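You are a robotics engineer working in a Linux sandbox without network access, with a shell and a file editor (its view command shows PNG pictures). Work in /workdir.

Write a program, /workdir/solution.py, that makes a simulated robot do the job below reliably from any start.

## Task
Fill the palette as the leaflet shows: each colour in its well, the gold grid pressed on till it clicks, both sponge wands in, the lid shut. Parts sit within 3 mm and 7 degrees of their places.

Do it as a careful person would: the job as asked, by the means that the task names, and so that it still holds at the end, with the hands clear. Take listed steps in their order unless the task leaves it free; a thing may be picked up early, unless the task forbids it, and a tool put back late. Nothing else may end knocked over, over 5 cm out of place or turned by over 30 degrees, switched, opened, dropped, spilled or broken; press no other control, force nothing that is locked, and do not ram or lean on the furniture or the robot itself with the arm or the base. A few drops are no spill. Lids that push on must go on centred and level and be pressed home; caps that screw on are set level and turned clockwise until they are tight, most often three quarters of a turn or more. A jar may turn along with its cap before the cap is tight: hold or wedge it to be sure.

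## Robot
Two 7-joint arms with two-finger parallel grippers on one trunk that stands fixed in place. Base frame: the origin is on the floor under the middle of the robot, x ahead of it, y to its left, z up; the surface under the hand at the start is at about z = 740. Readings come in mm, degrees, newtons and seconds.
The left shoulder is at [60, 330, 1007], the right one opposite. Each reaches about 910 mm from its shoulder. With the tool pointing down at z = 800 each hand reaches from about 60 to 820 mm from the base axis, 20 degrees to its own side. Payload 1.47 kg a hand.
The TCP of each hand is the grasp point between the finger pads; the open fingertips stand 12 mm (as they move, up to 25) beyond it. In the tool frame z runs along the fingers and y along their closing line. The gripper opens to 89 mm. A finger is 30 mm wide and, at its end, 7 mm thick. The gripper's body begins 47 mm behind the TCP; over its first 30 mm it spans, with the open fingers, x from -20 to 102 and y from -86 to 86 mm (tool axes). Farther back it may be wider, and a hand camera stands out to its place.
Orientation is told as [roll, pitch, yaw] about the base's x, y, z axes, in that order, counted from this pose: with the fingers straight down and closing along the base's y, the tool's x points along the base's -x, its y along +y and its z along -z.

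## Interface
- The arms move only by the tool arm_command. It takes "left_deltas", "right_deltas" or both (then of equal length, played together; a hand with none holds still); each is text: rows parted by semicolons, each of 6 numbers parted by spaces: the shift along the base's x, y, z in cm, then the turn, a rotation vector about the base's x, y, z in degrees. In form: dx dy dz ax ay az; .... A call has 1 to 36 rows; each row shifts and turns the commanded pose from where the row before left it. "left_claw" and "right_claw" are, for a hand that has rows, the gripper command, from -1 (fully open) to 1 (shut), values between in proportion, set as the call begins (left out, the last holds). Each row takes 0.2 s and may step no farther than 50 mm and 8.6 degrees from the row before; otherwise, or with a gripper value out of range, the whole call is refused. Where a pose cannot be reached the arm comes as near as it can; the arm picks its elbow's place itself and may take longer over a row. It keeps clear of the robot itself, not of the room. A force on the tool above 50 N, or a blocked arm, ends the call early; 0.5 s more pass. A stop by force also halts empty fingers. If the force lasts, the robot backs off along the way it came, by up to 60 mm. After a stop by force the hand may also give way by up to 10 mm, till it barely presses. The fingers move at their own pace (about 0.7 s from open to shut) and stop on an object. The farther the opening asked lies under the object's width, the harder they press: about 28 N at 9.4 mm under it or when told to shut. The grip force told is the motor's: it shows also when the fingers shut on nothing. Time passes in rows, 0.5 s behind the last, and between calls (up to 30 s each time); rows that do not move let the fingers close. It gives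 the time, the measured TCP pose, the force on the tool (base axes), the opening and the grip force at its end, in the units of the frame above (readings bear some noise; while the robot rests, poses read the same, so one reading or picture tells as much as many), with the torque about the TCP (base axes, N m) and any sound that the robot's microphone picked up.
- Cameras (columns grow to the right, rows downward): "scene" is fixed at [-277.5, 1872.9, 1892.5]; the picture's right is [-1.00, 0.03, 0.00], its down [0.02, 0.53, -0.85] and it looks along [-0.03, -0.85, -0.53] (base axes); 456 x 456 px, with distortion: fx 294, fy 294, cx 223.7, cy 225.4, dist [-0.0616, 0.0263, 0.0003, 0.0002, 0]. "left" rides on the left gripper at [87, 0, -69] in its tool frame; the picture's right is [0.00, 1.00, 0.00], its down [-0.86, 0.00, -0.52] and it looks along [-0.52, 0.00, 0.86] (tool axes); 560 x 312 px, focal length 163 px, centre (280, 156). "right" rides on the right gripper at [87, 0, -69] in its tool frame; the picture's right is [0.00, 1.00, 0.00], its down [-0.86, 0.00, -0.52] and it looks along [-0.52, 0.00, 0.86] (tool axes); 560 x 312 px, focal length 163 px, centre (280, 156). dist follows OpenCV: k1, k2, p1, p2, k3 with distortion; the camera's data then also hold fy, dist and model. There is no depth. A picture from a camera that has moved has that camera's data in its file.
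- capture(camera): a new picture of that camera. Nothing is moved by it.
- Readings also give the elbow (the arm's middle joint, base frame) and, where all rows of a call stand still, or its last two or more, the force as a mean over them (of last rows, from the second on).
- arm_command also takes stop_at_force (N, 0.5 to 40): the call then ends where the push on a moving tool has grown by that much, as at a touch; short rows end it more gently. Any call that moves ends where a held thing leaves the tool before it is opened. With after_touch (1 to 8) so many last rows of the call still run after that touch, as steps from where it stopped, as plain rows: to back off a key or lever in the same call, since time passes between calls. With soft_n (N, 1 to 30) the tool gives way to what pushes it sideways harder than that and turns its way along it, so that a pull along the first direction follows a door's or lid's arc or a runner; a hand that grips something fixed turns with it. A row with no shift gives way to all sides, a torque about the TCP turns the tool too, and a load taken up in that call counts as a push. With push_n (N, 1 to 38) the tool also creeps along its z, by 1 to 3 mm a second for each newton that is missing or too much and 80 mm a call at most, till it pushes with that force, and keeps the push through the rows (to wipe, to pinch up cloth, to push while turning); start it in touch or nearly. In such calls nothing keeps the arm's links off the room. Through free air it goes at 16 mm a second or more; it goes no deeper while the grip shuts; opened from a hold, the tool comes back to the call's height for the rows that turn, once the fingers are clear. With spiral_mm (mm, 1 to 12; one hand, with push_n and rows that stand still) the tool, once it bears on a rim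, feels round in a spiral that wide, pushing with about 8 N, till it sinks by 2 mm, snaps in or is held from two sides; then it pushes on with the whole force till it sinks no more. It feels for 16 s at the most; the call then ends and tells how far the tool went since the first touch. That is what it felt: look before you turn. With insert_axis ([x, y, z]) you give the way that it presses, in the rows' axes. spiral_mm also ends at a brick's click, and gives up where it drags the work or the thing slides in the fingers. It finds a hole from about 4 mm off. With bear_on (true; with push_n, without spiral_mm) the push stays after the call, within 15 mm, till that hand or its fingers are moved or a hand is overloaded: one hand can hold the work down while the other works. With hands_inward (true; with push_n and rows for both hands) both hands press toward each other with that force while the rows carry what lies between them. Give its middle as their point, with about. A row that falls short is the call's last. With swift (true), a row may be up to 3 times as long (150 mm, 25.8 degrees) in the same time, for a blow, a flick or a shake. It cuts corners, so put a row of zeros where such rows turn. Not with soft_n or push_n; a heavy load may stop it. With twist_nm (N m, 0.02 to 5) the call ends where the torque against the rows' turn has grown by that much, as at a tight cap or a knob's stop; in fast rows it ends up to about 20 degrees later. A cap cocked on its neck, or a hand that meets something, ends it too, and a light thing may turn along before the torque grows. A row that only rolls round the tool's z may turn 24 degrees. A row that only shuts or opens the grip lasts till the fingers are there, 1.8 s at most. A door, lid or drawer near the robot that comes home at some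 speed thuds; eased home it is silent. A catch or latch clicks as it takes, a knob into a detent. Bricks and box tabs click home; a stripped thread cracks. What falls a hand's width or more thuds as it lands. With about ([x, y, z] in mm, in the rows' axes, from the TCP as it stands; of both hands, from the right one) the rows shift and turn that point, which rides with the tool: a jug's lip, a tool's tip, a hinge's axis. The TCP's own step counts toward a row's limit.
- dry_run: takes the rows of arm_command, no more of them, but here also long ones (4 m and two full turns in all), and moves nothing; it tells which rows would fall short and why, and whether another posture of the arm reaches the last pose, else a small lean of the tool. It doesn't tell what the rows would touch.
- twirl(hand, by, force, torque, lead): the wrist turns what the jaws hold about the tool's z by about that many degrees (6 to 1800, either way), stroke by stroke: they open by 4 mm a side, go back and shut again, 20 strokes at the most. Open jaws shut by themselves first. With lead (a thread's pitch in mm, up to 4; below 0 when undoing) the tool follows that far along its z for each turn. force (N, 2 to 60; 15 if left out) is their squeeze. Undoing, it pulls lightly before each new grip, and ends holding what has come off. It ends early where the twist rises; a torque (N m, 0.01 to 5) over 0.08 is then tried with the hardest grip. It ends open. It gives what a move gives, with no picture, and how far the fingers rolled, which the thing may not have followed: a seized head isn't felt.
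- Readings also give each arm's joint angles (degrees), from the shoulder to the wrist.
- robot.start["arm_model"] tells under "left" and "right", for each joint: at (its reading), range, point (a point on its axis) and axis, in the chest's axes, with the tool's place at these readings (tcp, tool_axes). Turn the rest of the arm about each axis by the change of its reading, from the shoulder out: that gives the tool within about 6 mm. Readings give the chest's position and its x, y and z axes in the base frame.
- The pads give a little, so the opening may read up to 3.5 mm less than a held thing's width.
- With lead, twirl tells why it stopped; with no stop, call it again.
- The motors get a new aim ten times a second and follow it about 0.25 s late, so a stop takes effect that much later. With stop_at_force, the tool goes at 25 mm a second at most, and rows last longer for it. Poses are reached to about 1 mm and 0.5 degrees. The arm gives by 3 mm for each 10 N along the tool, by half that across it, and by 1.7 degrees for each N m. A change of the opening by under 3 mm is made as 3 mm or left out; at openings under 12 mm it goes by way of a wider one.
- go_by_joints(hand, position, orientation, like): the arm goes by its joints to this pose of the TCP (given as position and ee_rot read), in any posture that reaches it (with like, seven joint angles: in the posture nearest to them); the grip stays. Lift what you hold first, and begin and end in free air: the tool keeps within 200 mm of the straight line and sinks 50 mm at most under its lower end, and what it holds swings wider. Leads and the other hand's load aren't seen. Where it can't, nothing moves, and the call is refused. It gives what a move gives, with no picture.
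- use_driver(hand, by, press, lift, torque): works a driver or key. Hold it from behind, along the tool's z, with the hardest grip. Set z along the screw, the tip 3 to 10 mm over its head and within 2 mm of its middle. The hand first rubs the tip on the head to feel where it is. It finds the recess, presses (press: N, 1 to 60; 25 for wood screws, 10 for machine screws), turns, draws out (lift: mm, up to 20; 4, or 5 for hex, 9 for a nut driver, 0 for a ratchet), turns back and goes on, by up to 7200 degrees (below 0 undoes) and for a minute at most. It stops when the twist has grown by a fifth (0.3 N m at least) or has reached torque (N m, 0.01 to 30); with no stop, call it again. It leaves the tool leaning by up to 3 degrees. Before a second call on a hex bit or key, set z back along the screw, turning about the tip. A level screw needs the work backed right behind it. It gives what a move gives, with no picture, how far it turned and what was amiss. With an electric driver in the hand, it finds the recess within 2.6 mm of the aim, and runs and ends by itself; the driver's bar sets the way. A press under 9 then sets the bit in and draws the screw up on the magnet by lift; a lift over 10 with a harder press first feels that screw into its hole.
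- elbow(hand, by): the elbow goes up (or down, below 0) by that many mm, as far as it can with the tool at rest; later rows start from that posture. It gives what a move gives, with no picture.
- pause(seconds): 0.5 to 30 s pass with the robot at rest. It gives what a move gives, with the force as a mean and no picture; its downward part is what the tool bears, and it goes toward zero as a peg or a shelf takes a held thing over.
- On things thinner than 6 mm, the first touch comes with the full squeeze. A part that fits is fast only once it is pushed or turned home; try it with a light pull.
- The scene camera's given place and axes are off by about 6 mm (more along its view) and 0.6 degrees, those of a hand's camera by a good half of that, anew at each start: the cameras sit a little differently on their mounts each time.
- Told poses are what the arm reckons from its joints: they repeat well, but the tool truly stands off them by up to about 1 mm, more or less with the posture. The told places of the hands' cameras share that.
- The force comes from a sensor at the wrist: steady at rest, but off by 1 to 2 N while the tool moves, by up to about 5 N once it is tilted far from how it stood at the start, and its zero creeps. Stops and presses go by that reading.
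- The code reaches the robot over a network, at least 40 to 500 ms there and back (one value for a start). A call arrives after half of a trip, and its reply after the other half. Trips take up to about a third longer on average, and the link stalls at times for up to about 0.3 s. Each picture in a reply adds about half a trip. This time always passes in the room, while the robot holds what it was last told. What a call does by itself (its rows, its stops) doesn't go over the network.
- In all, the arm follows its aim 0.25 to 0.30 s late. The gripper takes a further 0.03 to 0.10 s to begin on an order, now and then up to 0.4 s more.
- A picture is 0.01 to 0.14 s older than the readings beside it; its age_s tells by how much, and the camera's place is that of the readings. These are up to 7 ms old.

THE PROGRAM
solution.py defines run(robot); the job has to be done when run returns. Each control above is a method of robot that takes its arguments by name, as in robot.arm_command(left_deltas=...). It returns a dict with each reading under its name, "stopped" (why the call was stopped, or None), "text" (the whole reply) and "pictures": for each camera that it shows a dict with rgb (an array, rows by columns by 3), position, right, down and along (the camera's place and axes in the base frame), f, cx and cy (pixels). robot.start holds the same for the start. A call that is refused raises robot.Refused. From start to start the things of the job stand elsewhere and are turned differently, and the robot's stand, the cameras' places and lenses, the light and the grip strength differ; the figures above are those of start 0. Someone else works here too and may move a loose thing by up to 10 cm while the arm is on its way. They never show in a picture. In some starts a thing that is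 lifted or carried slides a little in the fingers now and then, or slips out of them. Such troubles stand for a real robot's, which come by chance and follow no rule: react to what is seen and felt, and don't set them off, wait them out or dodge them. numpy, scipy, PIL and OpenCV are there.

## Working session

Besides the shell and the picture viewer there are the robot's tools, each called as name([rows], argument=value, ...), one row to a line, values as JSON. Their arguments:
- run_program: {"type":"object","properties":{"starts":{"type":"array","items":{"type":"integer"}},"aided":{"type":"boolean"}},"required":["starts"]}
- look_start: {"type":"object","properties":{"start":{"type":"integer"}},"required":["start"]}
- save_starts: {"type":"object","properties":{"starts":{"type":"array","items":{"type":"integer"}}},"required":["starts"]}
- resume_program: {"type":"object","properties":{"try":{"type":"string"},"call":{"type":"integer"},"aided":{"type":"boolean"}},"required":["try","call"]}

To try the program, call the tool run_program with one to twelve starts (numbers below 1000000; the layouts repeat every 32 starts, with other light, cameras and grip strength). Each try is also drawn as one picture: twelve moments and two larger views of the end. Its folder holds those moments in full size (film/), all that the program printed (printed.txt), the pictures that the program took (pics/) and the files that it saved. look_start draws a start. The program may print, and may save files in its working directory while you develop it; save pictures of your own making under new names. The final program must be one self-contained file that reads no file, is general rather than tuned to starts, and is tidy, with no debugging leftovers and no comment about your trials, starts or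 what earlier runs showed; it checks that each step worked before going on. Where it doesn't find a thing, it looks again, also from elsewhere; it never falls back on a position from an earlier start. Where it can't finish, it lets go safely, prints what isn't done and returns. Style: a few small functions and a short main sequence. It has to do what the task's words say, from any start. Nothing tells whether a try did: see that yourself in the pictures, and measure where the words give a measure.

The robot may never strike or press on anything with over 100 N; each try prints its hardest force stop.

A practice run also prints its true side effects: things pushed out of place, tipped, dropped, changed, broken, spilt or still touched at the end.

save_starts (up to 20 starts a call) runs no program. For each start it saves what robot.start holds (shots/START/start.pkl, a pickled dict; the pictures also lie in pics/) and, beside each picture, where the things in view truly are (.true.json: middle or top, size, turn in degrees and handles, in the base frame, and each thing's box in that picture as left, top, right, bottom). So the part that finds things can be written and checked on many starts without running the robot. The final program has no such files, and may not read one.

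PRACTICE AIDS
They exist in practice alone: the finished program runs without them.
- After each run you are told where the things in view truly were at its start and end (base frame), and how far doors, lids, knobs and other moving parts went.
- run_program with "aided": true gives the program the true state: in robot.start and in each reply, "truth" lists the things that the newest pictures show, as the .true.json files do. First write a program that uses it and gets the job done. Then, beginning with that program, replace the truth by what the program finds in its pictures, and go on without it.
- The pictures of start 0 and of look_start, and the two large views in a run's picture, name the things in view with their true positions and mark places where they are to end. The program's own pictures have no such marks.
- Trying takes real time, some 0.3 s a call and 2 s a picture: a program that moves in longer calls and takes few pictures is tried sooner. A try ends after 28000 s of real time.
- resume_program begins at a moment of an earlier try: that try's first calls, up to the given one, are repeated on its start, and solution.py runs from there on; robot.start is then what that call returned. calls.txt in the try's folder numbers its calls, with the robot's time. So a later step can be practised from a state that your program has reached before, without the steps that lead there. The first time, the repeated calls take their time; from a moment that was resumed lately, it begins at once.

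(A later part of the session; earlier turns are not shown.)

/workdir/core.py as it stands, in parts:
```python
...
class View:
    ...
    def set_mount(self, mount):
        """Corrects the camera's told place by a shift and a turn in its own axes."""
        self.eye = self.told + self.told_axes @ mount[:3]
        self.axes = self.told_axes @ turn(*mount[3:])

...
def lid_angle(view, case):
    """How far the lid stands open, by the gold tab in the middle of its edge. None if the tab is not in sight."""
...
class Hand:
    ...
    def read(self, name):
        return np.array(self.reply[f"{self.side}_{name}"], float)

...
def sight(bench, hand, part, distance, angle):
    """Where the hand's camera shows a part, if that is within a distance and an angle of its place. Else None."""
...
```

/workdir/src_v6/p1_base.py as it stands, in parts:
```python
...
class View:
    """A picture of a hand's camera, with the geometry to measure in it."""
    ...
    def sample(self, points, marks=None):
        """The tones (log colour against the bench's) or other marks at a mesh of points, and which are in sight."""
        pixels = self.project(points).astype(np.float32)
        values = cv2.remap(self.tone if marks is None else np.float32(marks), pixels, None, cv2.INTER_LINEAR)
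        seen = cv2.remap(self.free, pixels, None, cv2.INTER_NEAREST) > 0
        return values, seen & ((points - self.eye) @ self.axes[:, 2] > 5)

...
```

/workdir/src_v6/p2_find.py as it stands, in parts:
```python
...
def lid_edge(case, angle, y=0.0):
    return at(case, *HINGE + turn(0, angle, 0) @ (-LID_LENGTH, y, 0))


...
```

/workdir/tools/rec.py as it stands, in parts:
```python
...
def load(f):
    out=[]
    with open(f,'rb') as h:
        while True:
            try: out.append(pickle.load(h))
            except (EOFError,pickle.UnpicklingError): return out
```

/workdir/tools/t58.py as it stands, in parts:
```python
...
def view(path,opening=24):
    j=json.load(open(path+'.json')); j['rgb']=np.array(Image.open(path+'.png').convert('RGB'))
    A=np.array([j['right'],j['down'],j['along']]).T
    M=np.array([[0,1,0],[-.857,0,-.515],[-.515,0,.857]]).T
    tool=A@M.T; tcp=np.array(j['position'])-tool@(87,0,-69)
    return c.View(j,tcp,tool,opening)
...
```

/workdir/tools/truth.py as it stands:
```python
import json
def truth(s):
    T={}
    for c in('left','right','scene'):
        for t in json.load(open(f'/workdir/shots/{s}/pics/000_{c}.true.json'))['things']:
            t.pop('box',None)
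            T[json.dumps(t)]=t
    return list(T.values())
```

```bash
cd /workdir && cat tools/rec.py | head -40; ls runs/*/log.pkl | sed 's/_start.*//' | sort | uniq -c | tr '\n' ' '; sed -n 1,40p tools/tru.py
```

```text
"""dev proxy: logs every call, pickles replies for offline replay; can replay the first calls of a log"""
import pickle,time,numpy as np
class Rec:
    def __init__(s,robot,name='log.pkl',replay=None,upto=0):
        s._r=robot; s.Refused=robot.Refused; s.f=open(name,'wb'); s.n=0; s.t=open('trace.txt','w')
        s.old=load(f'/workdir/runs/{replay}/log.pkl')[:upto+1] if replay else []
        s.start=s.old[0][2] if replay else robot.start; s.upto=upto; s.last=None
        pickle.dump(('start',{},s.start),s.f)
    def __getattr__(s,k):
        def call(**a):
            if s.n<s.upto:
                k0,a0,r=s.old[s.n+1]
                assert k0==k,(s.n+1,k0,k)
            else: r=getattr(s._r,k)(**a)
            s.n+=1; s.last=r
            pickle.dump((k,a,r),s.f); s.f.flush()
            h=a.get('hand') or a.get('camera') or ('left' if 'left_deltas' in a else 'right')
            if h+'_position' in r:
                n=len(a.get(h+'_deltas','').split(';'))
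                o=' '.join(f"{x.replace('stop_at_force','saf').split('_')[-1]}={round(y,2)}" for x,y in a.items() if isinstance(y,(int,float)))
                c=lambda v:str(v).replace(' ','')
                print(s.n,k[:3],h[0],n,o,r['clock'],c(r[h+'_position']),c(r[h+'_ee_rot']),'F'+c(r[h+'_contact_force']),'w',r[h+'_grip_width'],(r['stopped'] or '').replace('stopped in row','STOP')[:70],r.get('heard',''),'| J'+c([round(v) for v in r[h+'_joint angles']]),file=s.t,flush=True)
            else: print(s.n,k,h,r.get('text','')[:200].replace('\n',' '),file=s.t,flush=True)
            return r
        return call
def load(f):
    out=[]
    with open(f,'rb') as h:
        while True:
            try: out.append(pickle.load(h))
            except (EOFError,pickle.UnpicklingError): return out
     12 runs/014       1 runs/015       6 runs/016       1 runs/017       1 runs/018       1 runs/019       4 runs/020       1 runs/021       4 runs/022      12 runs/023       4 runs/024       6 runs/026      12 runs/027      12 runs/028      12 runs/029      12 runs/035       6 runs/037       3 runs/038      12 runs/040 import sys; sys.path[:0]=['/workdir/tools']
from rec import load
L=load(f'/workdir/runs/{sys.argv[1]}/log.pkl'); last=None
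for n,(k,a,r) in enumerate(L):
    for t in r.get('truth',[]):
        if t['name'].startswith(sys.argv[2]):
            d=(t['centre'],t.get('yaw'),t.get('tilt'),t.get('now'))
            if d!=last and (len(sys.argv)<4 or int(sys.argv[3])<=n<=int(sys.argv[4])): print(n,*[x for x in d if x is not None],end=' | ')
            last=d
print()
```

```bash
cd /workdir && cat > tools/t60.py <<'E'
"""collects lid pictures (with true angle) from the logged runs"""
import sys,glob,pickle; sys.path[:0]=['/workdir','/workdir/tools']
import numpy as np, core as c
from rec import load
from scipy.spatial.transform import Rotation
out=[]
for d in sorted(glob.glob('/workdir/runs/0[234]*/log.pkl')):
    L=load(d); last=None; lid=None; case=None; lastp=None
    for n,(k,a,r) in enumerate(L):
        for t in r.get('truth',[]):
            if t['name']=='palette lid': lid=t
            if t['name']=='palette case': case=t
        if k=='capture' and a['camera']=='right' and last is not None and abs(last['right_grip_width']-24)<2 and last['right_position'][2]>930 and case and lid:
            tool=Rotation.from_euler('xyz',last['right_ee_rot'],degrees=True).as_matrix()@c.DOWN
            fresh=any(t['name']=='palette lid' for t in r.get('truth',[]))
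            out.append((d.split('/')[-2],n,r['pictures']['right'],np.array(last['right_position']),tool,last['right_grip_width'],case,lid,fresh))
        if 'right_position' in r and k!='capture': last=r
pickle.dump(out,open('/tmp/lidpics.pkl','wb')); print(len(out)); print(out[0][6:],)
E
python tools/t60.py
```

```text
334
({'name': 'palette case', 'centre': [622.0, -70.0, 754.0], 'size': [122.0, 163.0, 21.0], 'yaw': -90.0, 'tilt': 0, 'foot_top_z': [744.0, 765.0]}, {'name': 'palette lid', 'centre': [731.0, -70.0, 839.0], 'handles': [[762.0, -70.0, 915.0]], 'moves': 'turns', 'axis': [0.0, 1.0, 0.0], 'pivot': [701.0, -70.0, 762.0], 'now': 112.0, 'shut_open': [0.0, 112.0]}, True)
```

```bash
cd /workdir && cat > tools/t61.py <<'E'
import sys,pickle; sys.path[:0]=['/workdir','/workdir/tools']
import numpy as np, core as c
from scipy.ndimage import gaussian_filter1d
from t58 import view
D=pickle.load(open('/tmp/lidpics.pkl','rb'))
S=[]
angles, across = np.arange(60, 125, 0.5), np.arange(-42, 43, 4)
def samp(v,case): return v.sample(np.array([[c.lid_edge(case, a, y) for y in across] for a in angles]))
for name,n,pic,tcp,tool,op,case,lid,fresh in D:
    if not fresh: continue
    p=lid['pivot']; cs=np.array([p[0]-65.5+1.0,p[1],752,case['yaw']+90.]); cs[0]=case['centre'][0]+14
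    S.append((name,n,lid['now'],*samp(c.View(pic,tcp,tool,op),cs)))
for n,t in (('040',112),('044',81),('046',81),('090',81),('092',81),('095',81),('099',111)):
    S.append(('2037',n,t,*samp(view(f'/workdir/runs/042_start2037/pics/{n}_right'),np.array([536.5,-69.5,752,0.]))))
pickle.dump(S,open('/tmp/lidsamp.pkl','wb')); print(len(S))
E
python tools/t61.py; cat > tools/t62.py <<'E'
import pickle,numpy as np
from scipy.ndimage import gaussian_filter1d as g
S=pickle.load(open('/tmp/lidsamp.pkl','rb'))
angles, across = np.arange(60, 125, 0.5), np.arange(-42, 43, 4)
G=np.array([.6,.4,-1])
def base(tones,seen,lo,hi):
    gold = np.clip(tones @ G-lo, 0, hi)
    tab, rim = ((gold * seen)[:, p].sum(1) / (seen[:, p].sum(1) + 1) for p in (abs(across) < 20, abs(across) > 24))
    return g(tab - rim, 1.5)
V={'now':lambda t,s:base(t,s,0,.7),'lo.15':lambda t,s:base(t,s,.15,.55),'lo.25':lambda t,s:base(t,s,.25,.45),'lo.3':lambda t,s:base(t,s,.3,.4),
   'ridge':lambda t,s:(lambda f:f-g(f,10,mode='nearest'))(base(t,s,0,.7)),
   'ridge+lo':lambda t,s:(lambda f:f-g(f,10,mode='nearest'))(base(t,s,.2,.5))}
for k,f in V.items():
    R=[]
    for name,n,t,tones,seen in S:
        if t<60: continue
        fit=f(tones,seen); near=abs(angles-t)<6
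        R.append((fit[near].max(),fit[~near].max(),angles[near][fit[near].argmax()]-t,name,n,t,angles[~near][fit[~near].argmax()]))
    A=np.array([r[:3] for r in R]); o=np.argsort(-A[:,1]/A[:,0])[:5]
    print(k,len(R),'true min %.2f p5 %.2f | false max %.2f | err %.1f..%.1f'%(A[:,0].min(),np.percentile(A[:,0],5),A[:,1].max(),A[:,2].min(),A[:,2].max()))
    for i in o: print('   ',np.round(R[i][:3],2),R[i][3:])
E
python tools/t62.py
```

```text
341
now 341 true min 0.20 p5 0.26 | false max 0.33 | err -3.0..3.5
    [0.25 0.29 0.8 ] ('027_start39', 28, 80.7, np.float64(117.5))
    [0.25 0.29 0.8 ] ('027_start39', 45, 80.7, np.float64(117.5))
    [0.33 0.33 0.2 ] ('023_start117', 54, 80.8, np.float64(124.5))
    [0.26 0.25 0.  ] ('2037', '090', 81, np.float64(118.0))
    [0.27 0.26 0.  ] ('2037', '044', 81, np.float64(118.5))
lo.15 341 true min 0.15 p5 0.20 | false max 0.26 | err -3.0..3.5
    [0.19 0.24 0.8 ] ('027_start39', 45, 80.7, np.float64(118.0))
    [0.2  0.23 0.8 ] ('027_start39', 28, 80.7, np.float64(117.5))
    [0.2  0.21 0.  ] ('2037', '090', 81, np.float64(117.0))
    [0.2 0.2 0. ] ('2037', '044', 81, np.float64(118.0))
    [0.27 0.26 0.2 ] ('023_start117', 54, 80.8, np.float64(124.5))
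lo.25 341 true min 0.09 p5 0.15 | false max 0.19 | err -3.0..3.0
    [0.15 0.17 0.8 ] ('027_start39', 45, 80.7, np.float64(118.0))
    [ 0.1   0.12 -0.8 ] ('027_start38', 51, 81.3, np.float64(60.0))
    [0.15 0.17 0.8 ] ('027_start39', 28, 80.7, np.float64(118.0))
    [0.14 0.16 0.  ] ('2037', '090', 81, np.float64(117.0))
    [0.15 0.15 0.  ] ('2037', '044', 81, np.float64(117.5))
lo.3 341 true min 0.07 p5 0.12 | false max 0.16 | err -3.0..3.0
    [ 0.08  0.1  -0.8 ] ('027_start38', 51, 81.3, np.float64(60.0))
    [0.11 0.13 0.  ] ('2037', '090', 81, np.float64(117.0))
    [0.13 0.14 0.8 ] ('027_start39', 45, 80.7, np.float64(118.0))
    [0.12 0.13 0.  ] ('2037', '044', 81, np.float64(117.5))
    [ 0.08  0.08 -0.8 ] ('027_start38', 34, 81.3, np.float64(108.0))
ridge 341 true min 0.15 p5 0.21 | false max 0.16 | err -3.0..3.5
    [ 0.15  0.13 -0.4 ] ('040_start2013', 94, 73.4, np.float64(81.5))
    [ 0.23  0.14 -1.  ] ('035_start1054', 50, 81.0, np.float64(90.5))
    [ 0.23  0.14 -1.  ] ('035_start1054', 33, 81.0, np.float64(90.5))
    [0.21 0.13 0.  ] ('2037', '090', 81, np.float64(65.0))
    [ 0.22  0.13 -1.6 ] ('027_start30', 48, 81.1, np.float64(90.0))
ridge+lo 341 true min 0.10 p5 0.14 | false max 0.10 | err -3.0..3.0
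    [ 0.11  0.08 -0.4 ] ('040_start2013', 94, 73.4, np.float64(81.5))
    [ 0.1   0.07 -0.8 ] ('027_start38', 51, 81.3, np.float64(108.0))
    [ 0.17  0.1  -1.  ] ('035_start1054', 50, 81.0, np.float64(90.5))
    [0.14 0.09 0.  ] ('2037', '090', 81, np.float64(65.0))
    [ 0.17  0.1  -1.  ] ('035_start1054', 33, 81.0, np.float64(90.5))
```

```bash
cd /workdir && f=$(grep -l "def lid_angle" src/*.py) && python - "$f" <<'E'
import sys
p=sys.argv[1]; s=open(p).read()
a="    fit = gaussian_filter1d(tab - rim, 1.5)\n"
b="    fit = gaussian_filter1d(tab - rim, 1.5) - gaussian_filter1d(tab - rim, 10, mode=\"nearest\")\n"
assert s.count(a)==1; s=s.replace(a,b)
a='"""How far the lid stands open, by the gold tab in the middle of its edge. None if the tab is not in sight."""'
b='"""How far the lid stands open, by the thin gold tab in the middle of its edge. None if that is not in sight."""'
assert s.count(a)==1; s=s.replace(a,b)
open(p,'w').write(s)
E
python tools/dv.py; diff candidate_v6.py core.py; awk 'length>120' core.py
cat > tools/t63.py <<'E'
import sys,pickle; sys.path[:0]=['/workdir','/workdir/tools']
import numpy as np, core as c
D=pickle.load(open('/tmp/lidpics.pkl','rb')); rng=np.random.default_rng(0)
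E=[]
for name,n,pic,tcp,tool,op,case,lid,fresh in D:
    if not fresh: continue
    v=c.View(pic,tcp,tool,op)
    for k in range(4):
        cs=np.array([case['centre'][0]+14,lid['pivot'][1],752,case['yaw']+90.])+(k>0)*rng.normal(0,1,4)*(1,1,0,.5)
        v.set_mount((k>0)*rng.normal(0,1,6)*(1,1,1,.2,.2,.2))
        a=c.lid_angle(v,cs); E.append(np.nan if a is None else a-lid['now'])
        if a is None or abs(a-lid['now'])>4.5: print(name,n,k,a,lid['now'],tcp.round())
E=np.array(E); print(len(E),np.isnan(E).sum(),np.nanpercentile(E,[0,1,50,99,100]))
E
python tools/t63.py
```

```text
500c500
<     """How far the lid stands open, by the gold tab in the middle of its edge. None if the tab is not in sight."""
---
>     """How far the lid stands open, by the thin gold tab in the middle of its edge. None if that is not in sight."""
506c506
<     fit = gaussian_filter1d(tab - rim, 1.5)
---
>     fit = gaussian_filter1d(tab - rim, 1.5) - gaussian_filter1d(tab - rim, 10, mode="nearest")
027_start39 344 3 94.0 112.0 [ 636. -168.  968.]
1336 0 [-18.   -2.5   0.    3.    4.5]
```

```bash
cd /workdir && cp -r src src_v7 && cp core.py solution.py && cp core.py candidate_v7.py && python -c "import solution; print('ok')"
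```

```text
ok
```

run_program(starts=[2047,2048,2049,2050,2051,2053,2054,2055,2059,2069,2077,2084])

```text
start 2047: the program ran to its end; ended at 876 s after 407 calls; force stops 0; side effects: none; picture: runs/043_start2047/film.png
truly, at the start (base frame, mm): cream colour pan middle [455.0, 242.0, 744.0], turned -53.0 degrees; yellow colour pan middle [637.0, -193.0, 744.0], turned -42.0 degrees; orange colour pan middle [472.0, -214.0, 744.0], turned -135.0 degrees; pink colour pan middle [684.0, 90.0, 744.0], turned -128.0 degrees; red colour pan middle [582.0, -194.0, 744.0], turned -101.0 degrees; brown colour pan middle [531.0, 117.0, 744.0], turned 50.0 degrees; green colour pan middle [563.0, -333.0, 744.0], turned -111.0 degrees; blue colour pan middle [544.0, 177.0, 744.0], turned 98.0 degrees; purple colour pan middle [587.0, 109.0, 744.0], turned 153.0 degrees; sponge wand middle [647.0, -307.0, 755.0], turned 153.0 degrees; sponge wand middle [686.0, -327.0, 755.0], turned 153.0 degrees; gold grid middle [715.0, 205.0, 744.0], turned 91.0 degrees; balm stick middle [446.0, 300.0, 771.0], turned -84.0 degrees; cream jar middle [511.0, 300.0, 760.0], turned -84.0 degrees; serum bottle middle [576.0, 300.0, 778.0], turned -84.0 degrees; applicator rest middle [666.0, -317.0, 748.0], turned -117.0 degrees
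truly, at the end (base frame, mm): cream colour pan middle [675.0, -31.0, 752.0], turned -90.0 degrees; yellow colour pan middle [674.0, -69.0, 752.0], turned -89.0 degrees; orange colour pan middle [674.0, -107.0, 752.0], turned -89.0 degrees; pink colour pan middle [637.0, -31.0, 752.0], turned 180.0 degrees; red colour pan middle [637.0, -69.0, 752.0], turned 0.0 degrees; brown colour pan middle [637.0, -107.0, 752.0], turned 90.0 degrees; green colour pan middle [599.0, -31.0, 752.0], turned -90.0 degrees; blue colour pan middle [599.0, -69.0, 752.0], turned 90.0 degrees; purple colour pan middle [598.0, -107.0, 752.0], turned 90.0 degrees; sponge wand middle [551.0, -70.0, 754.0], turned -180.0 degrees; sponge wand middle [567.0, -69.0, 754.0], turned -180.0 degrees; gold grid middle [637.0, -69.0, 756.0], turned 90.0 degrees; palette lid middle [619.0, -69.0, 762.0], turned to -0.0 degrees (shut 0.0, open 112.0); palette case middle [623.0, -69.0, 754.0], turned -90.0 degrees; leaflet middle [868.0, -117.0, 873.0], turned -92.0 degrees; balm stick middle [446.0, 300.0, 771.0], turned -84.0 degrees
truly, parts that move: palette lid turns from 0 (shut) to 112 (open) degrees: 112 at the start, -0 to 112 on the way, -0 at the end
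the right hand was stopped in row 10 (right hand): the held thing left the tool
the right hand was stopped in row 7 (right hand): the held thing left the tool
the fingers missed the yellow pan

start 2048: the program ran to its end; ended at 2555 s after 1176 calls; force stops 0; side effects: none; picture: runs/043_start2048/film.png
truly, at the start (base frame, mm): cream colour pan middle [543.0, -204.0, 744.0], turned 132.0 degrees; yellow colour pan middle [450.0, -238.0, 744.0], turned -135.0 degrees; orange colour pan middle [579.0, -284.0, 744.0], turned 174.0 degrees; pink colour pan middle [484.0, -108.0, 744.0], turned -43.0 degrees; red colour pan middle [608.0, -224.0, 744.0], turned -74.0 degrees; brown colour pan middle [707.0, 44.0, 744.0], turned 72.0 degrees; green colour pan middle [475.0, 21.0, 744.0], turned 121.0 degrees; blue colour pan middle [461.0, 182.0, 744.0], turned 26.0 degrees; sponge wand middle [677.0, -263.0, 755.0], turned 164.0 degrees; sponge wand middle [720.0, -275.0, 755.0], turned 164.0 degrees; gold grid middle [657.0, 173.0, 744.0], turned 132.0 degrees; balm stick middle [446.0, 300.0, 771.0], turned -84.0 degrees; cream jar middle [511.0, 300.0, 760.0], turned -84.0 degrees; serum bottle middle [576.0, 300.0, 778.0], turned -84.0 degrees; applicator rest middle [698.0, -269.0, 748.0], turned -106.0 degrees; palette case middle [622.0, -70.0, 754.0], turned -90.0 degrees
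truly, at the end (base frame, mm): cream colour pan middle [674.0, -31.0, 752.0], turned -180.0 degrees; yellow colour pan middle [674.0, -69.0, 752.0], turned -90.0 degrees; orange colour pan middle [674.0, -107.0, 752.0], turned -90.0 degrees; pink colour pan middle [635.0, -31.0, 752.0], turned -1.0 degrees; red colour pan middle [636.0, -70.0, 752.0], turned 0.0 degrees; brown colour pan middle [636.0, -107.0, 752.0], turned -180.0 degrees; green colour pan middle [597.0, -31.0, 752.0], turned -180.0 degrees; blue colour pan middle [598.0, -69.0, 752.0], turned 0.0 degrees; purple colour pan middle [598.0, -107.0, 752.0], turned 90.0 degrees; sponge wand middle [570.0, -70.0, 760.0], turned 0.0 degrees; sponge wand middle [565.0, -69.0, 754.0], turned -180.0 degrees; gold grid middle [636.0, -69.0, 756.0], turned 90.0 degrees; palette lid middle [731.0, -69.0, 839.0], turned to 112.0 degrees (shut 0.0, open 112.0); palette case middle [622.0, -69.0, 754.0], turned -90.0 degrees; applicator rest middle [697.0, -267.0, 748.0], turned -107.0 degrees; leaflet middle [939.0, -109.0, 873.0], turned -90.0 degrees
truly, parts that move: palette lid turns from 0 (shut) to 112 (open) degrees: 112 at the start, 81.5 to 112 on the way, 112 at the end
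the right hand was stopped in row 12 (right hand): the held thing left the tool
the inner wand does not sit right
the outer wand is not where it was
the outer wand is not to be found
the outer wand is not to be found
the outer wand is not to be found
the outer wand is not to be found
the outer wand is not to be found
the outer wand is not to be found
the outer wand is not to be found
the outer wand is not to be found
the outer wand is not to be found
the outer wand is not to be found
the outer wand is not to be found
the outer wand is not to be found
the outer wand is not to be found
the outer wand is not to be found
the outer wand is not to be found
the outer wand is not to be found
the outer wand is not to be found
the outer wand is not to be found
the outer wand is not to be found
the outer wand is not to be found
the outer wand is not to be found
the outer wand is not to be found
the outer wand is not to be found
Not done, as a step failed again and again: the outer wand is not in, the lid is not shut.

start 2049: the program ran to its end; ended at 578 s after 290 calls; force stops 0; side effects: none; picture: runs/043_start2049/film.png
truly, at the start (base frame, mm): cream colour pan middle [493.0, 14.0, 744.0], turned -87.0 degrees; yellow colour pan middle [645.0, -289.0, 744.0], turned 35.0 degrees; orange colour pan middle [628.0, -401.0, 744.0], turned -3.0 degrees; pink colour pan middle [409.0, 33.0, 744.0], turned -93.0 degrees; red colour pan middle [384.0, -47.0, 744.0], turned 28.0 degrees; brown colour pan middle [440.0, 133.0, 744.0], turned -131.0 degrees; green colour pan middle [392.0, -366.0, 744.0], turned -16.0 degrees; blue colour pan middle [543.0, 153.0, 744.0], turned 144.0 degrees; purple colour pan middle [416.0, -171.0, 744.0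], turned 66.0 degrees; sponge wand middle [494.0, -336.0, 755.0], turned -149.0 degrees; sponge wand middle [531.0, -313.0, 755.0], turned -149.0 degrees; gold grid middle [687.0, 108.0, 744.0], turned 90.0 degrees; palette lid middle [681.0, -120.0, 839.0], turned to 112.0 degrees (shut 0.0, open 112.0); palette case middle [572.0, -120.0, 754.0], turned -90.0 degrees; serum bottle middle [526.0, 250.0, 778.0], turned -84.0 degrees; balm stick middle [396.0, 250.0, 771.0], turned -84.0 degrees
truly, at the end (base frame, mm): cream colour pan middle [625.0, -81.0, 752.0], turned -90.0 degrees; yellow colour pan middle [625.0, -119.0, 752.0], turned 90.0 degrees; orange colour pan middle [624.0, -158.0, 752.0], turned 90.0 degrees; pink colour pan middle [586.0, -81.0, 752.0], turned -90.0 degrees; red colour pan middle [587.0, -119.0, 752.0], turned 90.0 degrees; brown colour pan middle [587.0, -158.0, 752.0], turned -90.0 degrees; green colour pan middle [549.0, -81.0, 752.0], turned 0.0 degrees; blue colour pan middle [549.0, -119.0, 752.0], turned 90.0 degrees; purple colour pan middle [549.0, -157.0, 752.0], turned 90.0 degrees; sponge wand middle [502.0, -120.0, 754.0], turned 180.0 degrees; sponge wand middle [516.0, -120.0, 754.0], turned 180.0 degrees; gold grid middle [587.0, -119.0, 756.0], turned 90.0 degrees; palette lid middle [569.0, -119.0, 762.0], turned to -0.0 degrees (shut 0.0, open 112.0); palette case middle [573.0, -119.0, 754.0], turned -90.0 degrees; applicator rest middle [512.0, -325.0, 748.0], turned -59.0 degrees; leaflet middle [880.0, -199.0, 873.0], turned -89.0 degrees
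truly, parts that move: palette lid turns from 0 (shut) to 112 (open) degrees: 112 at the start, -0 to 112 on the way, -0 at the end

start 2050: the program ran to its end; ended at 604 s after 338 calls; force stops 0; side effects: none; picture: runs/043_start2050/film.png
truly, at the start (base frame, mm): cream colour pan middle [441.0, -109.0, 744.0], turned 0.0 degrees; yellow colour pan middle [544.0, -263.0, 744.0], turned 105.0 degrees; orange colour pan middle [535.0, -196.0, 744.0], turned -105.0 degrees; pink colour pan middle [571.0, 74.0, 744.0], turned 47.0 degrees; red colour pan middle [543.0, -361.0, 744.0], turned -39.0 degrees; brown colour pan middle [442.0, 84.0, 744.0], turned 43.0 degrees; green colour pan middle [609.0, -367.0, 744.0], turned -25.0 degrees; blue colour pan middle [465.0, -221.0, 744.0], turned -178.0 degrees; sponge wand middle [652.0, -278.0, 755.0], turned -176.0 degrees; sponge wand middle [696.0, -275.0, 755.0], turned -176.0 degrees; gold grid middle [716.0, 192.0, 744.0], turned 7.0 degrees; applicator rest middle [673.0, -276.0, 748.0], turned -86.0 degrees; balm stick middle [446.0, 300.0, 771.0], turned -84.0 degrees; cream jar middle [511.0, 300.0, 760.0], turned -84.0 degrees; serum bottle middle [576.0, 300.0, 778.0], turned -84.0 degrees; palette case middle [622.0, -70.0, 754.0], turned -90.0 degrees
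truly, at the end (base frame, mm): cream colour pan middle [674.0, -32.0, 752.0], turned 0.0 degrees; yellow colour pan middle [674.0, -70.0, 752.0], turned 180.0 degrees; orange colour pan middle [674.0, -108.0, 752.0], turned -90.0 degrees; pink colour pan middle [636.0, -32.0, 752.0], turned 90.0 degrees; red colour pan middle [636.0, -70.0, 752.0], turned 0.0 degrees; brown colour pan middle [636.0, -108.0, 752.0], turned 90.0 degrees; green colour pan middle [599.0, -32.0, 752.0], turned 0.0 degrees; blue colour pan middle [599.0, -70.0, 752.0], turned 180.0 degrees; purple colour pan middle [598.0, -108.0, 752.0], turned 0.0 degrees; sponge wand middle [551.0, -70.0, 754.0], turned 180.0 degrees; sponge wand middle [566.0, -70.0, 754.0], turned 180.0 degrees; gold grid middle [637.0, -70.0, 756.0], turned 0.0 degrees; palette lid middle [619.0, -70.0, 762.0], turned to -0.0 degrees (shut 0.0, open 112.0); palette case middle [623.0, -70.0, 754.0], turned -90.0 degrees; applicator rest middle [672.0, -276.0, 748.0], turned -86.0 degrees; leaflet middle [948.0, -46.0, 873.0], turned -88.0 degrees
truly, parts that move: palette lid turns from 0 (shut) to 112 (open) degrees: 112 at the start, -0 to 112 on the way, -0 at the end
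the right hand was stopped in row 8 (right hand): the held thing left the tool
the gold grid is not where it was

start 2051: the program ran to its end; ended at 505 s after 309 calls; force stops 0; side effects: none; picture: runs/043_start2051/film.png
truly, at the start (base frame, mm): cream colour pan middle [381.0, -9.0, 744.0], turned -88.0 degrees; yellow colour pan middle [392.0, -306.0, 744.0], turned -144.0 degrees; orange colour pan middle [454.0, 8.0, 744.0], turned 163.0 degrees; pink colour pan middle [433.0, 174.0, 744.0], turned 173.0 degrees; red colour pan middle [737.0, -203.0, 744.0], turned 10.0 degrees; brown colour pan middle [381.0, 163.0, 744.0], turned 113.0 degrees; green colour pan middle [669.0, -188.0, 744.0], turned -28.0 degrees; blue colour pan middle [455.0, -173.0, 744.0], turned -48.0 degrees; purple colour pan middle [414.0, -68.0, 744.0], turned -21.0 degrees; sponge wand middle [626.0, -315.0, 755.0], turned -151.0 degrees; sponge wand middle [664.0, -293.0, 755.0], turned -151.0 degrees; gold grid middle [600.0, 123.0, 744.0], turned -44.0 degrees; applicator rest middle [644.0, -304.0, 748.0], turned -61.0 degrees; balm stick middle [396.0, 300.0, 771.0], turned -84.0 degrees; palette lid middle [681.0, -70.0, 839.0], turned to 112.0 degrees (shut 0.0, open 112.0); cream jar middle [461.0, 300.0, 760.0], turned -84.0 degrees
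truly, at the end (base frame, mm): cream colour pan middle [625.0, -31.0, 752.0], turned -90.0 degrees; yellow colour pan middle [625.0, -69.0, 752.0], turned -90.0 degrees; orange colour pan middle [625.0, -108.0, 752.0], turned 180.0 degrees; pink colour pan middle [587.0, -31.0, 752.0], turned 180.0 degrees; red colour pan middle [587.0, -69.0, 752.0], turned -90.0 degrees; brown colour pan middle [587.0, -107.0, 752.0], turned 90.0 degrees; green colour pan middle [549.0, -32.0, 752.0], turned 90.0 degrees; blue colour pan middle [549.0, -70.0, 752.0], turned 1.0 degrees; purple colour pan middle [549.0, -108.0, 752.0], turned 0.0 degrees; sponge wand middle [501.0, -70.0, 754.0], turned 180.0 degrees; sponge wand middle [516.0, -70.0, 754.0], turned -180.0 degrees; gold grid middle [587.0, -70.0, 756.0], turned 0.0 degrees; palette lid middle [569.0, -70.0, 762.0], turned to -0.0 degrees (shut 0.0, open 112.0); palette case middle [573.0, -70.0, 754.0], turned -90.0 degrees; leaflet middle [881.0, -66.0, 873.0], turned -86.0 degrees; balm stick middle [396.0, 300.0, 771.0], turned -84.0 degrees
truly, parts that move: palette lid turns from 0 (shut) to 112 (open) degrees: 112 at the start, -0 to 112 on the way, -0 at the end

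start 2053: the program ran to its end; ended at 503 s after 289 calls; force stops 0; side effects: none; picture: runs/043_start2053/film.png
truly, at the start (base frame, mm): cream colour pan middle [483.0, -32.0, 744.0], turned -109.0 degrees; yellow colour pan middle [420.0, -54.0, 744.0], turned -84.0 degrees; orange colour pan middle [485.0, 33.0, 744.0], turned 34.0 degrees; pink colour pan middle [627.0, 62.0, 744.0], turned 23.0 degrees; red colour pan middle [498.0, -179.0, 744.0], turned 74.0 degrees; brown colour pan middle [568.0, 60.0, 744.0], turned -19.0 degrees; green colour pan middle [562.0, -200.0, 744.0], turned -179.0 degrees; blue colour pan middle [577.0, 218.0, 744.0], turned 150.0 degrees; purple colour pan middle [538.0, 117.0, 744.0], turned 67.0 degrees; sponge wand middle [615.0, -314.0, 755.0], turned 151.0 degrees; sponge wand middle [653.0, -335.0, 755.0], turned 151.0 degrees; gold grid middle [737.0, 165.0, 744.0], turned -101.0 degrees; palette lid middle [731.0, -70.0, 839.0], turned to 112.0 degrees (shut 0.0, open 112.0); palette case middle [622.0, -70.0, 754.0], turned -90.0 degrees; serum bottle middle [576.0, 300.0, 778.0], turned -84.0 degrees; cream jar middle [511.0, 300.0, 760.0], turned -84.0 degrees
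truly, at the end (base frame, mm): cream colour pan middle [674.0, -31.0, 752.0], turned -90.0 degrees; yellow colour pan middle [675.0, -69.0, 752.0], turned -90.0 degrees; orange colour pan middle [675.0, -107.0, 752.0], turned 90.0 degrees; pink colour pan middle [636.0, -31.0, 752.0], turned 0.0 degrees; red colour pan middle [636.0, -69.0, 752.0], turned -180.0 degrees; brown colour pan middle [637.0, -107.0, 752.0], turned 0.0 degrees; green colour pan middle [598.0, -31.0, 752.0], turned -180.0 degrees; blue colour pan middle [599.0, -69.0, 752.0], turned 90.0 degrees; purple colour pan middle [598.0, -108.0, 752.0], turned 0.0 degrees; sponge wand middle [551.0, -71.0, 754.0], turned -180.0 degrees; sponge wand middle [566.0, -69.0, 754.0], turned -180.0 degrees; gold grid middle [637.0, -69.0, 756.0], turned -90.0 degrees; palette lid middle [619.0, -69.0, 762.0], turned to -0.0 degrees (shut 0.0, open 112.0); palette case middle [623.0, -69.0, 754.0], turned -90.0 degrees; balm stick middle [446.0, 300.0, 771.0], turned -84.0 degrees; applicator rest middle [632.0, -325.0, 748.0], turned -119.0 degrees
truly, parts that move: palette lid turns from 0 (shut) to 112 (open) degrees: 112 at the start, -0 to 112 on the way, -0 at the end

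start 2054: the program ran to its end; ended at 623 s after 342 calls; force stops 0; side effects: none; picture: runs/043_start2054/film.png
truly, at the start (base frame, mm): cream colour pan middle [474.0, 80.0, 744.0], turned -97.0 degrees; yellow colour pan middle [359.0, -300.0, 744.0], turned 109.0 degrees; orange colour pan middle [668.0, -111.0, 744.0], turned 38.0 degrees; pink colour pan middle [377.0, 0.0, 744.0], turned 83.0 degrees; red colour pan middle [606.0, -200.0, 744.0], turned -147.0 degrees; brown colour pan middle [382.0, -217.0, 744.0], turned -108.0 degrees; green colour pan middle [348.0, 149.0, 744.0], turned 40.0 degrees; blue colour pan middle [321.0, 64.0, 744.0], turned -71.0 degrees; purple colour pan middle [358.0, -107.0, 744.0], turned -32.0 degrees; sponge wand middle [536.0, -276.0, 755.0], turned 176.0 degrees; sponge wand middle [580.0, -279.0, 755.0], turned 176.0 degrees; gold grid middle [518.0, 199.0, 744.0], turned 177.0 degrees; palette lid middle [631.0, -70.0, 839.0], turned to 112.0 degrees (shut 0.0, open 112.0); palette case middle [522.0, -70.0, 754.0], turned -90.0 degrees; applicator rest middle [557.0, -278.0, 748.0], turned -94.0 degrees; serum bottle middle [476.0, 300.0, 778.0], turned -84.0 degrees
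truly, at the end (base frame, mm): cream colour pan middle [575.0, -31.0, 752.0], turned -90.0 degrees; yellow colour pan middle [575.0, -69.0, 752.0], turned -180.0 degrees; orange colour pan middle [575.0, -107.0, 752.0], turned -180.0 degrees; pink colour pan middle [537.0, -31.0, 752.0], turned 90.0 degrees; red colour pan middle [537.0, -69.0, 752.0], turned 0.0 degrees; brown colour pan middle [537.0, -107.0, 752.0], turned -90.0 degrees; green colour pan middle [499.0, -31.0, 752.0], turned 90.0 degrees; blue colour pan middle [499.0, -69.0, 752.0], turned -90.0 degrees; purple colour pan middle [499.0, -108.0, 752.0], turned 0.0 degrees; sponge wand middle [451.0, -71.0, 754.0], turned 180.0 degrees; sponge wand middle [466.0, -70.0, 754.0], turned 180.0 degrees; gold grid middle [537.0, -69.0, 756.0], turned 180.0 degrees; palette lid middle [519.0, -69.0, 762.0], turned to -0.0 degrees (shut 0.0, open 112.0); palette case middle [523.0, -69.0, 754.0], turned -90.0 degrees; applicator rest middle [557.0, -278.0, 748.0], turned -94.0 degrees; balm stick middle [346.0, 300.0, 771.0], turned -84.0 degrees
truly, parts that move: palette lid turns from 0 (shut) to 112 (open) degrees: 112 at the start, -0 to 112 on the way, -0 at the end
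the blue pan is not where it was

start 2055: the program ran to its end; ended at 598 s after 329 calls; force stops 0; side effects: none; picture: runs/043_start2055/film.png
truly, at the start (base frame, mm): cream colour pan middle [686.0, -161.0, 744.0], turned 160.0 degrees; yellow colour pan middle [309.0, -149.0, 744.0], turned -66.0 degrees; orange colour pan middle [691.0, -434.0, 744.0], turned -23.0 degrees; pink colour pan middle [353.0, 65.0, 744.0], turned 167.0 degrees; red colour pan middle [678.0, -294.0, 744.0], turned 26.0 degrees; brown colour pan middle [510.0, -296.0, 744.0], turned -180.0 degrees; green colour pan middle [368.0, -193.0, 744.0], turned -22.0 degrees; blue colour pan middle [556.0, -49.0, 744.0], turned 173.0 degrees; purple colour pan middle [481.0, -351.0, 744.0], turned -54.0 degrees; sponge wand middle [564.0, -375.0, 755.0], turned -175.0 degrees; sponge wand middle [607.0, -371.0, 755.0], turned -175.0 degrees; gold grid middle [524.0, 63.0, 744.0], turned 159.0 degrees; balm stick middle [346.0, 200.0, 771.0], turned -84.0 degrees; serum bottle middle [476.0, 200.0, 778.0], turned -84.0 degrees; cream jar middle [411.0, 200.0, 760.0], turned -84.0 degrees; palette lid middle [631.0, -170.0, 839.0], turned to 112.0 degrees (shut 0.0, open 112.0)
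truly, at the end (base frame, mm): cream colour pan middle [574.0, -131.0, 752.0], turned -90.0 degrees; yellow colour pan middle [575.0, -169.0, 752.0], turned 0.0 degrees; orange colour pan middle [575.0, -207.0, 752.0], turned 0.0 degrees; pink colour pan middle [537.0, -131.0, 752.0], turned -180.0 degrees; red colour pan middle [536.0, -169.0, 752.0], turned -90.0 degrees; brown colour pan middle [537.0, -207.0, 752.0], turned -90.0 degrees; green colour pan middle [499.0, -131.0, 752.0], turned 0.0 degrees; blue colour pan middle [498.0, -169.0, 752.0], turned -90.0 degrees; purple colour pan middle [499.0, -207.0, 752.0], turned 0.0 degrees; sponge wand middle [451.0, -170.0, 754.0], turned -180.0 degrees; sponge wand middle [466.0, -171.0, 754.0], turned -180.0 degrees; gold grid middle [537.0, -169.0, 756.0], turned -180.0 degrees; palette lid middle [519.0, -170.0, 762.0], turned to -0.0 degrees (shut 0.0, open 112.0); palette case middle [523.0, -170.0, 754.0], turned -90.0 degrees; applicator rest middle [585.0, -373.0, 748.0], turned -85.0 degrees; leaflet middle [839.0, -234.0, 873.0], turned -90.0 degrees
truly, parts that move: palette lid turns from 0 (shut) to 112 (open) degrees: 112 at the start, -0 to 112 on the way, -0 at the end
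the red pan has moved in the fingers

start 2059: the program ran to its end; ended at 654 s after 343 calls; force stops 0; side effects: none; picture: runs/043_start2059/film.png
truly, at the start (base frame, mm): cream colour pan middle [479.0, 91.0, 744.0], turned -123.0 degrees; yellow colour pan middle [348.0, 58.0, 744.0], turned 48.0 degrees; orange colour pan middle [567.0, -69.0, 744.0], turned 115.0 degrees; pink colour pan middle [254.0, -23.0, 744.0], turned 9.0 degrees; red colour pan middle [365.0, -197.0, 744.0], turned -170.0 degrees; brown colour pan middle [288.0, -205.0, 744.0], turned 28.0 degrees; green colour pan middle [437.0, -261.0, 744.0], turned -108.0 degrees; purple colour pan middle [326.0, 239.0, 744.0], turned -78.0 degrees; sponge wand middle [546.0, -260.0, 755.0], turned -163.0 degrees; sponge wand middle [588.0, -248.0, 755.0], turned -163.0 degrees; gold grid middle [502.0, 196.0, 744.0], turned -86.0 degrees; palette lid middle [531.0, -70.0, 839.0], turned to 112.0 degrees (shut 0.0, open 112.0); applicator rest middle [566.0, -254.0, 748.0], turned -73.0 degrees; toner bottle middle [521.0, 300.0, 785.0], turned -84.0 degrees; soap carton middle [446.0, 300.0, 765.0], turned -84.0 degrees; serum bottle middle [376.0, 300.0, 778.0], turned -84.0 degrees
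truly, at the end (base frame, mm): cream colour pan middle [475.0, -31.0, 752.0], turned -90.0 degrees; yellow colour pan middle [475.0, -69.0, 752.0], turned 90.0 degrees; orange colour pan middle [475.0, -107.0, 752.0], turned 90.0 degrees; pink colour pan middle [437.0, -31.0, 752.0], turned 0.0 degrees; red colour pan middle [437.0, -69.0, 752.0], turned -90.0 degrees; brown colour pan middle [436.0, -108.0, 752.0], turned 0.0 degrees; green colour pan middle [398.0, -32.0, 752.0], turned -90.0 degrees; blue colour pan middle [399.0, -69.0, 752.0], turned -180.0 degrees; purple colour pan middle [398.0, -108.0, 752.0], turned -179.0 degrees; sponge wand middle [366.0, -70.0, 754.0], turned -180.0 degrees; sponge wand middle [351.0, -69.0, 754.0], turned 1.0 degrees; gold grid middle [437.0, -69.0, 756.0], turned -90.0 degrees; palette lid middle [419.0, -70.0, 762.0], turned to -0.0 degrees (shut 0.0, open 112.0); palette case middle [423.0, -70.0, 754.0], turned -90.0 degrees; gift tray middle [376.0, 460.0, 758.0], turned -90.0 degrees; applicator rest middle [568.0, -254.0, 748.0], turned -73.0 degrees
truly, parts that move: palette lid turns from 0 (shut) to 112 (open) degrees: 112 at the start, -0 to 112 on the way, -0 at the end
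the orange pan is not where it was

start 2069: the program ran to its end; ended at 653 s after 352 calls; force stops 0; side effects: none; picture: runs/043_start2069/film.png
truly, at the start (base frame, mm): cream colour pan middle [342.0, -16.0, 744.0], turned -98.0 degrees; yellow colour pan middle [441.0, -221.0, 744.0], turned 10.0 degrees; orange colour pan middle [711.0, -120.0, 744.0], turned -4.0 degrees; pink colour pan middle [363.0, -86.0, 744.0], turned 99.0 degrees; red colour pan middle [413.0, -346.0, 744.0], turned -153.0 degrees; brown colour pan middle [680.0, 46.0, 744.0], turned -43.0 degrees; green colour pan middle [367.0, -296.0, 744.0], turned -5.0 degrees; blue colour pan middle [526.0, -251.0, 744.0], turned 0.0 degrees; purple colour pan middle [657.0, -83.0, 744.0], turned 20.0 degrees; sponge wand middle [593.0, -264.0, 755.0], turned -162.0 degrees; sponge wand middle [635.0, -250.0, 755.0], turned -162.0 degrees; gold grid middle [669.0, 177.0, 744.0], turned 91.0 degrees; applicator rest middle [613.0, -257.0, 748.0], turned -72.0 degrees; palette lid middle [631.0, -70.0, 839.0], turned to 112.0 degrees (shut 0.0, open 112.0); palette case middle [522.0, -70.0, 754.0], turned -90.0 degrees; balm stick middle [346.0, 300.0, 771.0], turned -84.0 degrees
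truly, at the end (base frame, mm): cream colour pan middle [575.0, -31.0, 752.0], turned -90.0 degrees; yellow colour pan middle [575.0, -69.0, 752.0], turned 90.0 degrees; orange colour pan middle [575.0, -107.0, 752.0], turned 90.0 degrees; pink colour pan middle [537.0, -32.0, 752.0], turned 90.0 degrees; red colour pan middle [537.0, -70.0, 752.0], turned -90.0 degrees; brown colour pan middle [536.0, -107.0, 752.0], turned 90.0 degrees; green colour pan middle [498.0, -31.0, 752.0], turned 0.0 degrees; blue colour pan middle [499.0, -70.0, 752.0], turned 0.0 degrees; purple colour pan middle [499.0, -107.0, 752.0], turned 0.0 degrees; sponge wand middle [451.0, -70.0, 754.0], turned 179.0 degrees; sponge wand middle [466.0, -71.0, 754.0], turned 180.0 degrees; gold grid middle [537.0, -70.0, 756.0], turned 90.0 degrees; palette lid middle [519.0, -70.0, 762.0], turned to -0.0 degrees (shut 0.0, open 112.0); palette case middle [523.0, -70.0, 754.0], turned -90.0 degrees; applicator rest middle [614.0, -257.0, 748.0], turned -72.0 degrees; balm stick middle [346.0, 300.0, 771.0], turned -84.0 degrees
truly, parts that move: palette lid turns from 0 (shut) to 112 (open) degrees: 112 at the start, -0 to 112 on the way, -0 at the end

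start 2077: the program ran to its end; ended at 748 s after 436 calls; force stops 0; side effects: none; picture: runs/043_start2077/film.png
truly, at the start (base frame, mm): cream colour pan middle [429.0, -95.0, 744.0], turned 50.0 degrees; yellow colour pan middle [699.0, -189.0, 744.0], turned -117.0 degrees; orange colour pan middle [542.0, -295.0, 744.0], turned -110.0 degrees; pink colour pan middle [389.0, -22.0, 744.0], turned -11.0 degrees; red colour pan middle [456.0, -178.0, 744.0], turned -140.0 degrees; brown colour pan middle [725.0, -100.0, 744.0], turned -153.0 degrees; green colour pan middle [782.0, 34.0, 744.0], turned -117.0 degrees; blue colour pan middle [423.0, 35.0, 744.0], turned 50.0 degrees; purple colour pan middle [431.0, 125.0, 744.0], turned -20.0 degrees; sponge wand middle [625.0, -298.0, 755.0], turned 156.0 degrees; sponge wand middle [665.0, -316.0, 755.0], turned 156.0 degrees; gold grid middle [644.0, 156.0, 744.0], turned -76.0 degrees; applicator rest middle [645.0, -307.0, 748.0], turned -114.0 degrees; balm stick middle [396.0, 300.0, 771.0], turned -84.0 degrees; palette case middle [572.0, -70.0, 754.0], turned -90.0 degrees; palette lid middle [681.0, -70.0, 839.0], turned to 112.0 degrees (shut 0.0, open 112.0)
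truly, at the end (base frame, mm): cream colour pan middle [625.0, -31.0, 752.0], turned 90.0 degrees; yellow colour pan middle [625.0, -69.0, 752.0], turned -90.0 degrees; orange colour pan middle [624.0, -107.0, 752.0], turned 0.0 degrees; pink colour pan middle [587.0, -31.0, 752.0], turned 0.0 degrees; red colour pan middle [587.0, -69.0, 752.0], turned 0.0 degrees; brown colour pan middle [587.0, -107.0, 752.0], turned -90.0 degrees; green colour pan middle [549.0, -31.0, 752.0], turned -90.0 degrees; blue colour pan middle [549.0, -69.0, 752.0], turned 90.0 degrees; purple colour pan middle [549.0, -107.0, 752.0], turned 1.0 degrees; sponge wand middle [501.0, -70.0, 754.0], turned 180.0 degrees; sponge wand middle [516.0, -71.0, 754.0], turned -180.0 degrees; gold grid middle [587.0, -69.0, 756.0], turned -90.0 degrees; palette lid middle [569.0, -69.0, 762.0], turned to -0.0 degrees (shut 0.0, open 112.0); palette case middle [573.0, -69.0, 754.0], turned -90.0 degrees; balm stick middle [396.0, 300.0, 771.0], turned -84.0 degrees; applicator rest middle [645.0, -307.0, 748.0], turned -114.0 degrees
truly, parts that move: palette lid turns from 0 (shut) to 112 (open) degrees: 112 at the start, -0 to 112 on the way, -0 at the end
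the green pan is not where it was
no clear way for the right hand
the right hand was stopped in row 3 (right hand): the held thing left the tool
the left hand was stopped in row 7 (left hand): the held thing left the tool

start 2084: the program ran to its end; ended at 573 s after 331 calls; force stops 0; side effects: none; picture: runs/043_start2084/film.png
truly, at the start (base frame, mm): cream colour pan middle [501.0, 79.0, 744.0], turned -159.0 degrees; yellow colour pan middle [427.0, 19.0, 744.0], turned 171.0 degrees; orange colour pan middle [528.0, -272.0, 744.0], turned -134.0 degrees; pink colour pan middle [564.0, 11.0, 744.0], turned -17.0 degrees; red colour pan middle [719.0, -353.0, 744.0], turned 97.0 degrees; brown colour pan middle [572.0, 153.0, 744.0], turned -9.0 degrees; green colour pan middle [412.0, -297.0, 744.0], turned -72.0 degrees; blue colour pan middle [443.0, -128.0, 744.0], turned -70.0 degrees; purple colour pan middle [778.0, -105.0, 744.0], turned -126.0 degrees; sponge wand middle [575.0, -360.0, 755.0], turned 176.0 degrees; sponge wand middle [619.0, -363.0, 755.0], turned 176.0 degrees; gold grid middle [691.0, 103.0, 744.0], turned 138.0 degrees; applicator rest middle [596.0, -361.0, 748.0], turned -94.0 degrees; balm stick middle [396.0, 250.0, 771.0], turned -84.0 degrees; cream jar middle [461.0, 250.0, 760.0], turned -84.0 degrees; palette lid middle [681.0, -120.0, 839.0], turned to 112.0 degrees (shut 0.0, open 112.0)
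truly, at the end (base frame, mm): cream colour pan middle [625.0, -82.0, 752.0], turned 180.0 degrees; yellow colour pan middle [625.0, -120.0, 752.0], turned -180.0 degrees; orange colour pan middle [624.0, -158.0, 752.0], turned -90.0 degrees; pink colour pan middle [587.0, -82.0, 752.0], turned 0.0 degrees; red colour pan middle [586.0, -120.0, 752.0], turned 180.0 degrees; brown colour pan middle [586.0, -158.0, 752.0], turned -90.0 degrees; green colour pan middle [548.0, -82.0, 752.0], turned 0.0 degrees; blue colour pan middle [549.0, -120.0, 752.0], turned -90.0 degrees; purple colour pan middle [548.0, -159.0, 752.0], turned 0.0 degrees; sponge wand middle [501.0, -121.0, 754.0], turned -180.0 degrees; sponge wand middle [516.0, -121.0, 754.0], turned 180.0 degrees; gold grid middle [587.0, -120.0, 756.0], turned 180.0 degrees; palette lid middle [569.0, -120.0, 762.0], turned to -0.0 degrees (shut 0.0, open 112.0); palette case middle [573.0, -120.0, 754.0], turned -90.0 degrees; applicator rest middle [596.0, -361.0, 748.0], turned -94.0 degrees; leaflet middle [917.0, -113.0, 873.0], turned -91.0 degrees
truly, parts that move: palette lid turns from 0 (shut) to 112 (open) degrees: 112 at the start, -0 to 112 on the way, -0 at the end
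```

```bash
cd /workdir && d=runs/043_start2048; python - <<'E'
import json,glob,os
import numpy as np
d='/workdir/runs/043_start2048/'
P=sorted(glob.glob(d+'pics/*.json'),key=lambda p:int(os.path.basename(p).split('_')[0]))
print(len(P))
M=np.array([[0,1,0],[-.857,0,-.515],[-.515,0,.857]]).T
for p in P[38:82]:
    j=json.load(open(p)); A=np.array([j['right'],j['down'],j['along']]).T; tool=A@M.T
    print(os.path.basename(p)[:-5],(np.array(j['position'])-tool@(87,0,-69)).round().astype(int),end=' | ')
E
```

```text
389
217_left [708  43 804] | 235_right [563  53 802] | 246_right [ 637 -106  793] | 256_right [ 638 -106  812] | 258_right [475  21 802] | 269_right [599 -31 793] | 277_right [599 -29 813] | 280_left [462 183 804] | 292_left [600 -67 793] | 301_left [600 -68 812] | 304_left [ 491 -164  803] | 313_left [ 600 -106  791] | 320_left [ 598 -106  811] | 324_right [662 -69 830] | 327_left [630 176 802] | 338_left [619 -49 796] | 361_left [618 -48 814] | 371_right [663 -68 830] | 376_right [ 720 -273  811] | 384_right [568 -67 792] | 393_right [568 -67 819] | 397_right [568 -68 841] | 400_right [567 -68 841] | 402_right [568 -69 841] | 404_right [568 -68 840] | 420_right [449 -44 800] | 430_right [568 -67 793] | 437_right [568 -67 820] | 439_right [ 677 -261  812] | 443_right [ 677 -260  841] | 445_right [ 677 -260  842] | 447_right [ 677 -261  842] | 449_right [ 677 -261  842] | 453_left [528 122 941] | 455_left [657 103 962] | 457_left [547 113 892] | 459_left [618 104 862] | 462_right [547 -87 950] | 464_right [ 677 -167  960] | 467_right [ 528 -128  911] | 469_right [ 619 -258  941] | 472_right [508 -68 851] | 474_right [639 -68 830] | 478_right [ 662 -172  840] | 
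```

```bash
cd /workdir && python - <<'E'
from PIL import Image, ImageDraw
d='/workdir/runs/043_start2048/pics/'
names=['376_right','384_right','393_right','397_right','420_right','430_right','437_right','439_right']
ims=[Image.open(d+n+'.png').convert('RGB') for n in names]
w,h=ims[0].size
o=Image.new('RGB',(2*w,4*h))
for i,m in enumerate(ims):
    ImageDraw.Draw(m).text((4,4),names[i],fill='yellow'); o.paste(m,((i%2)*w,(i//2)*h))
o.save('/workdir/view/w2048.png')
E
```

```text
(no output)
```

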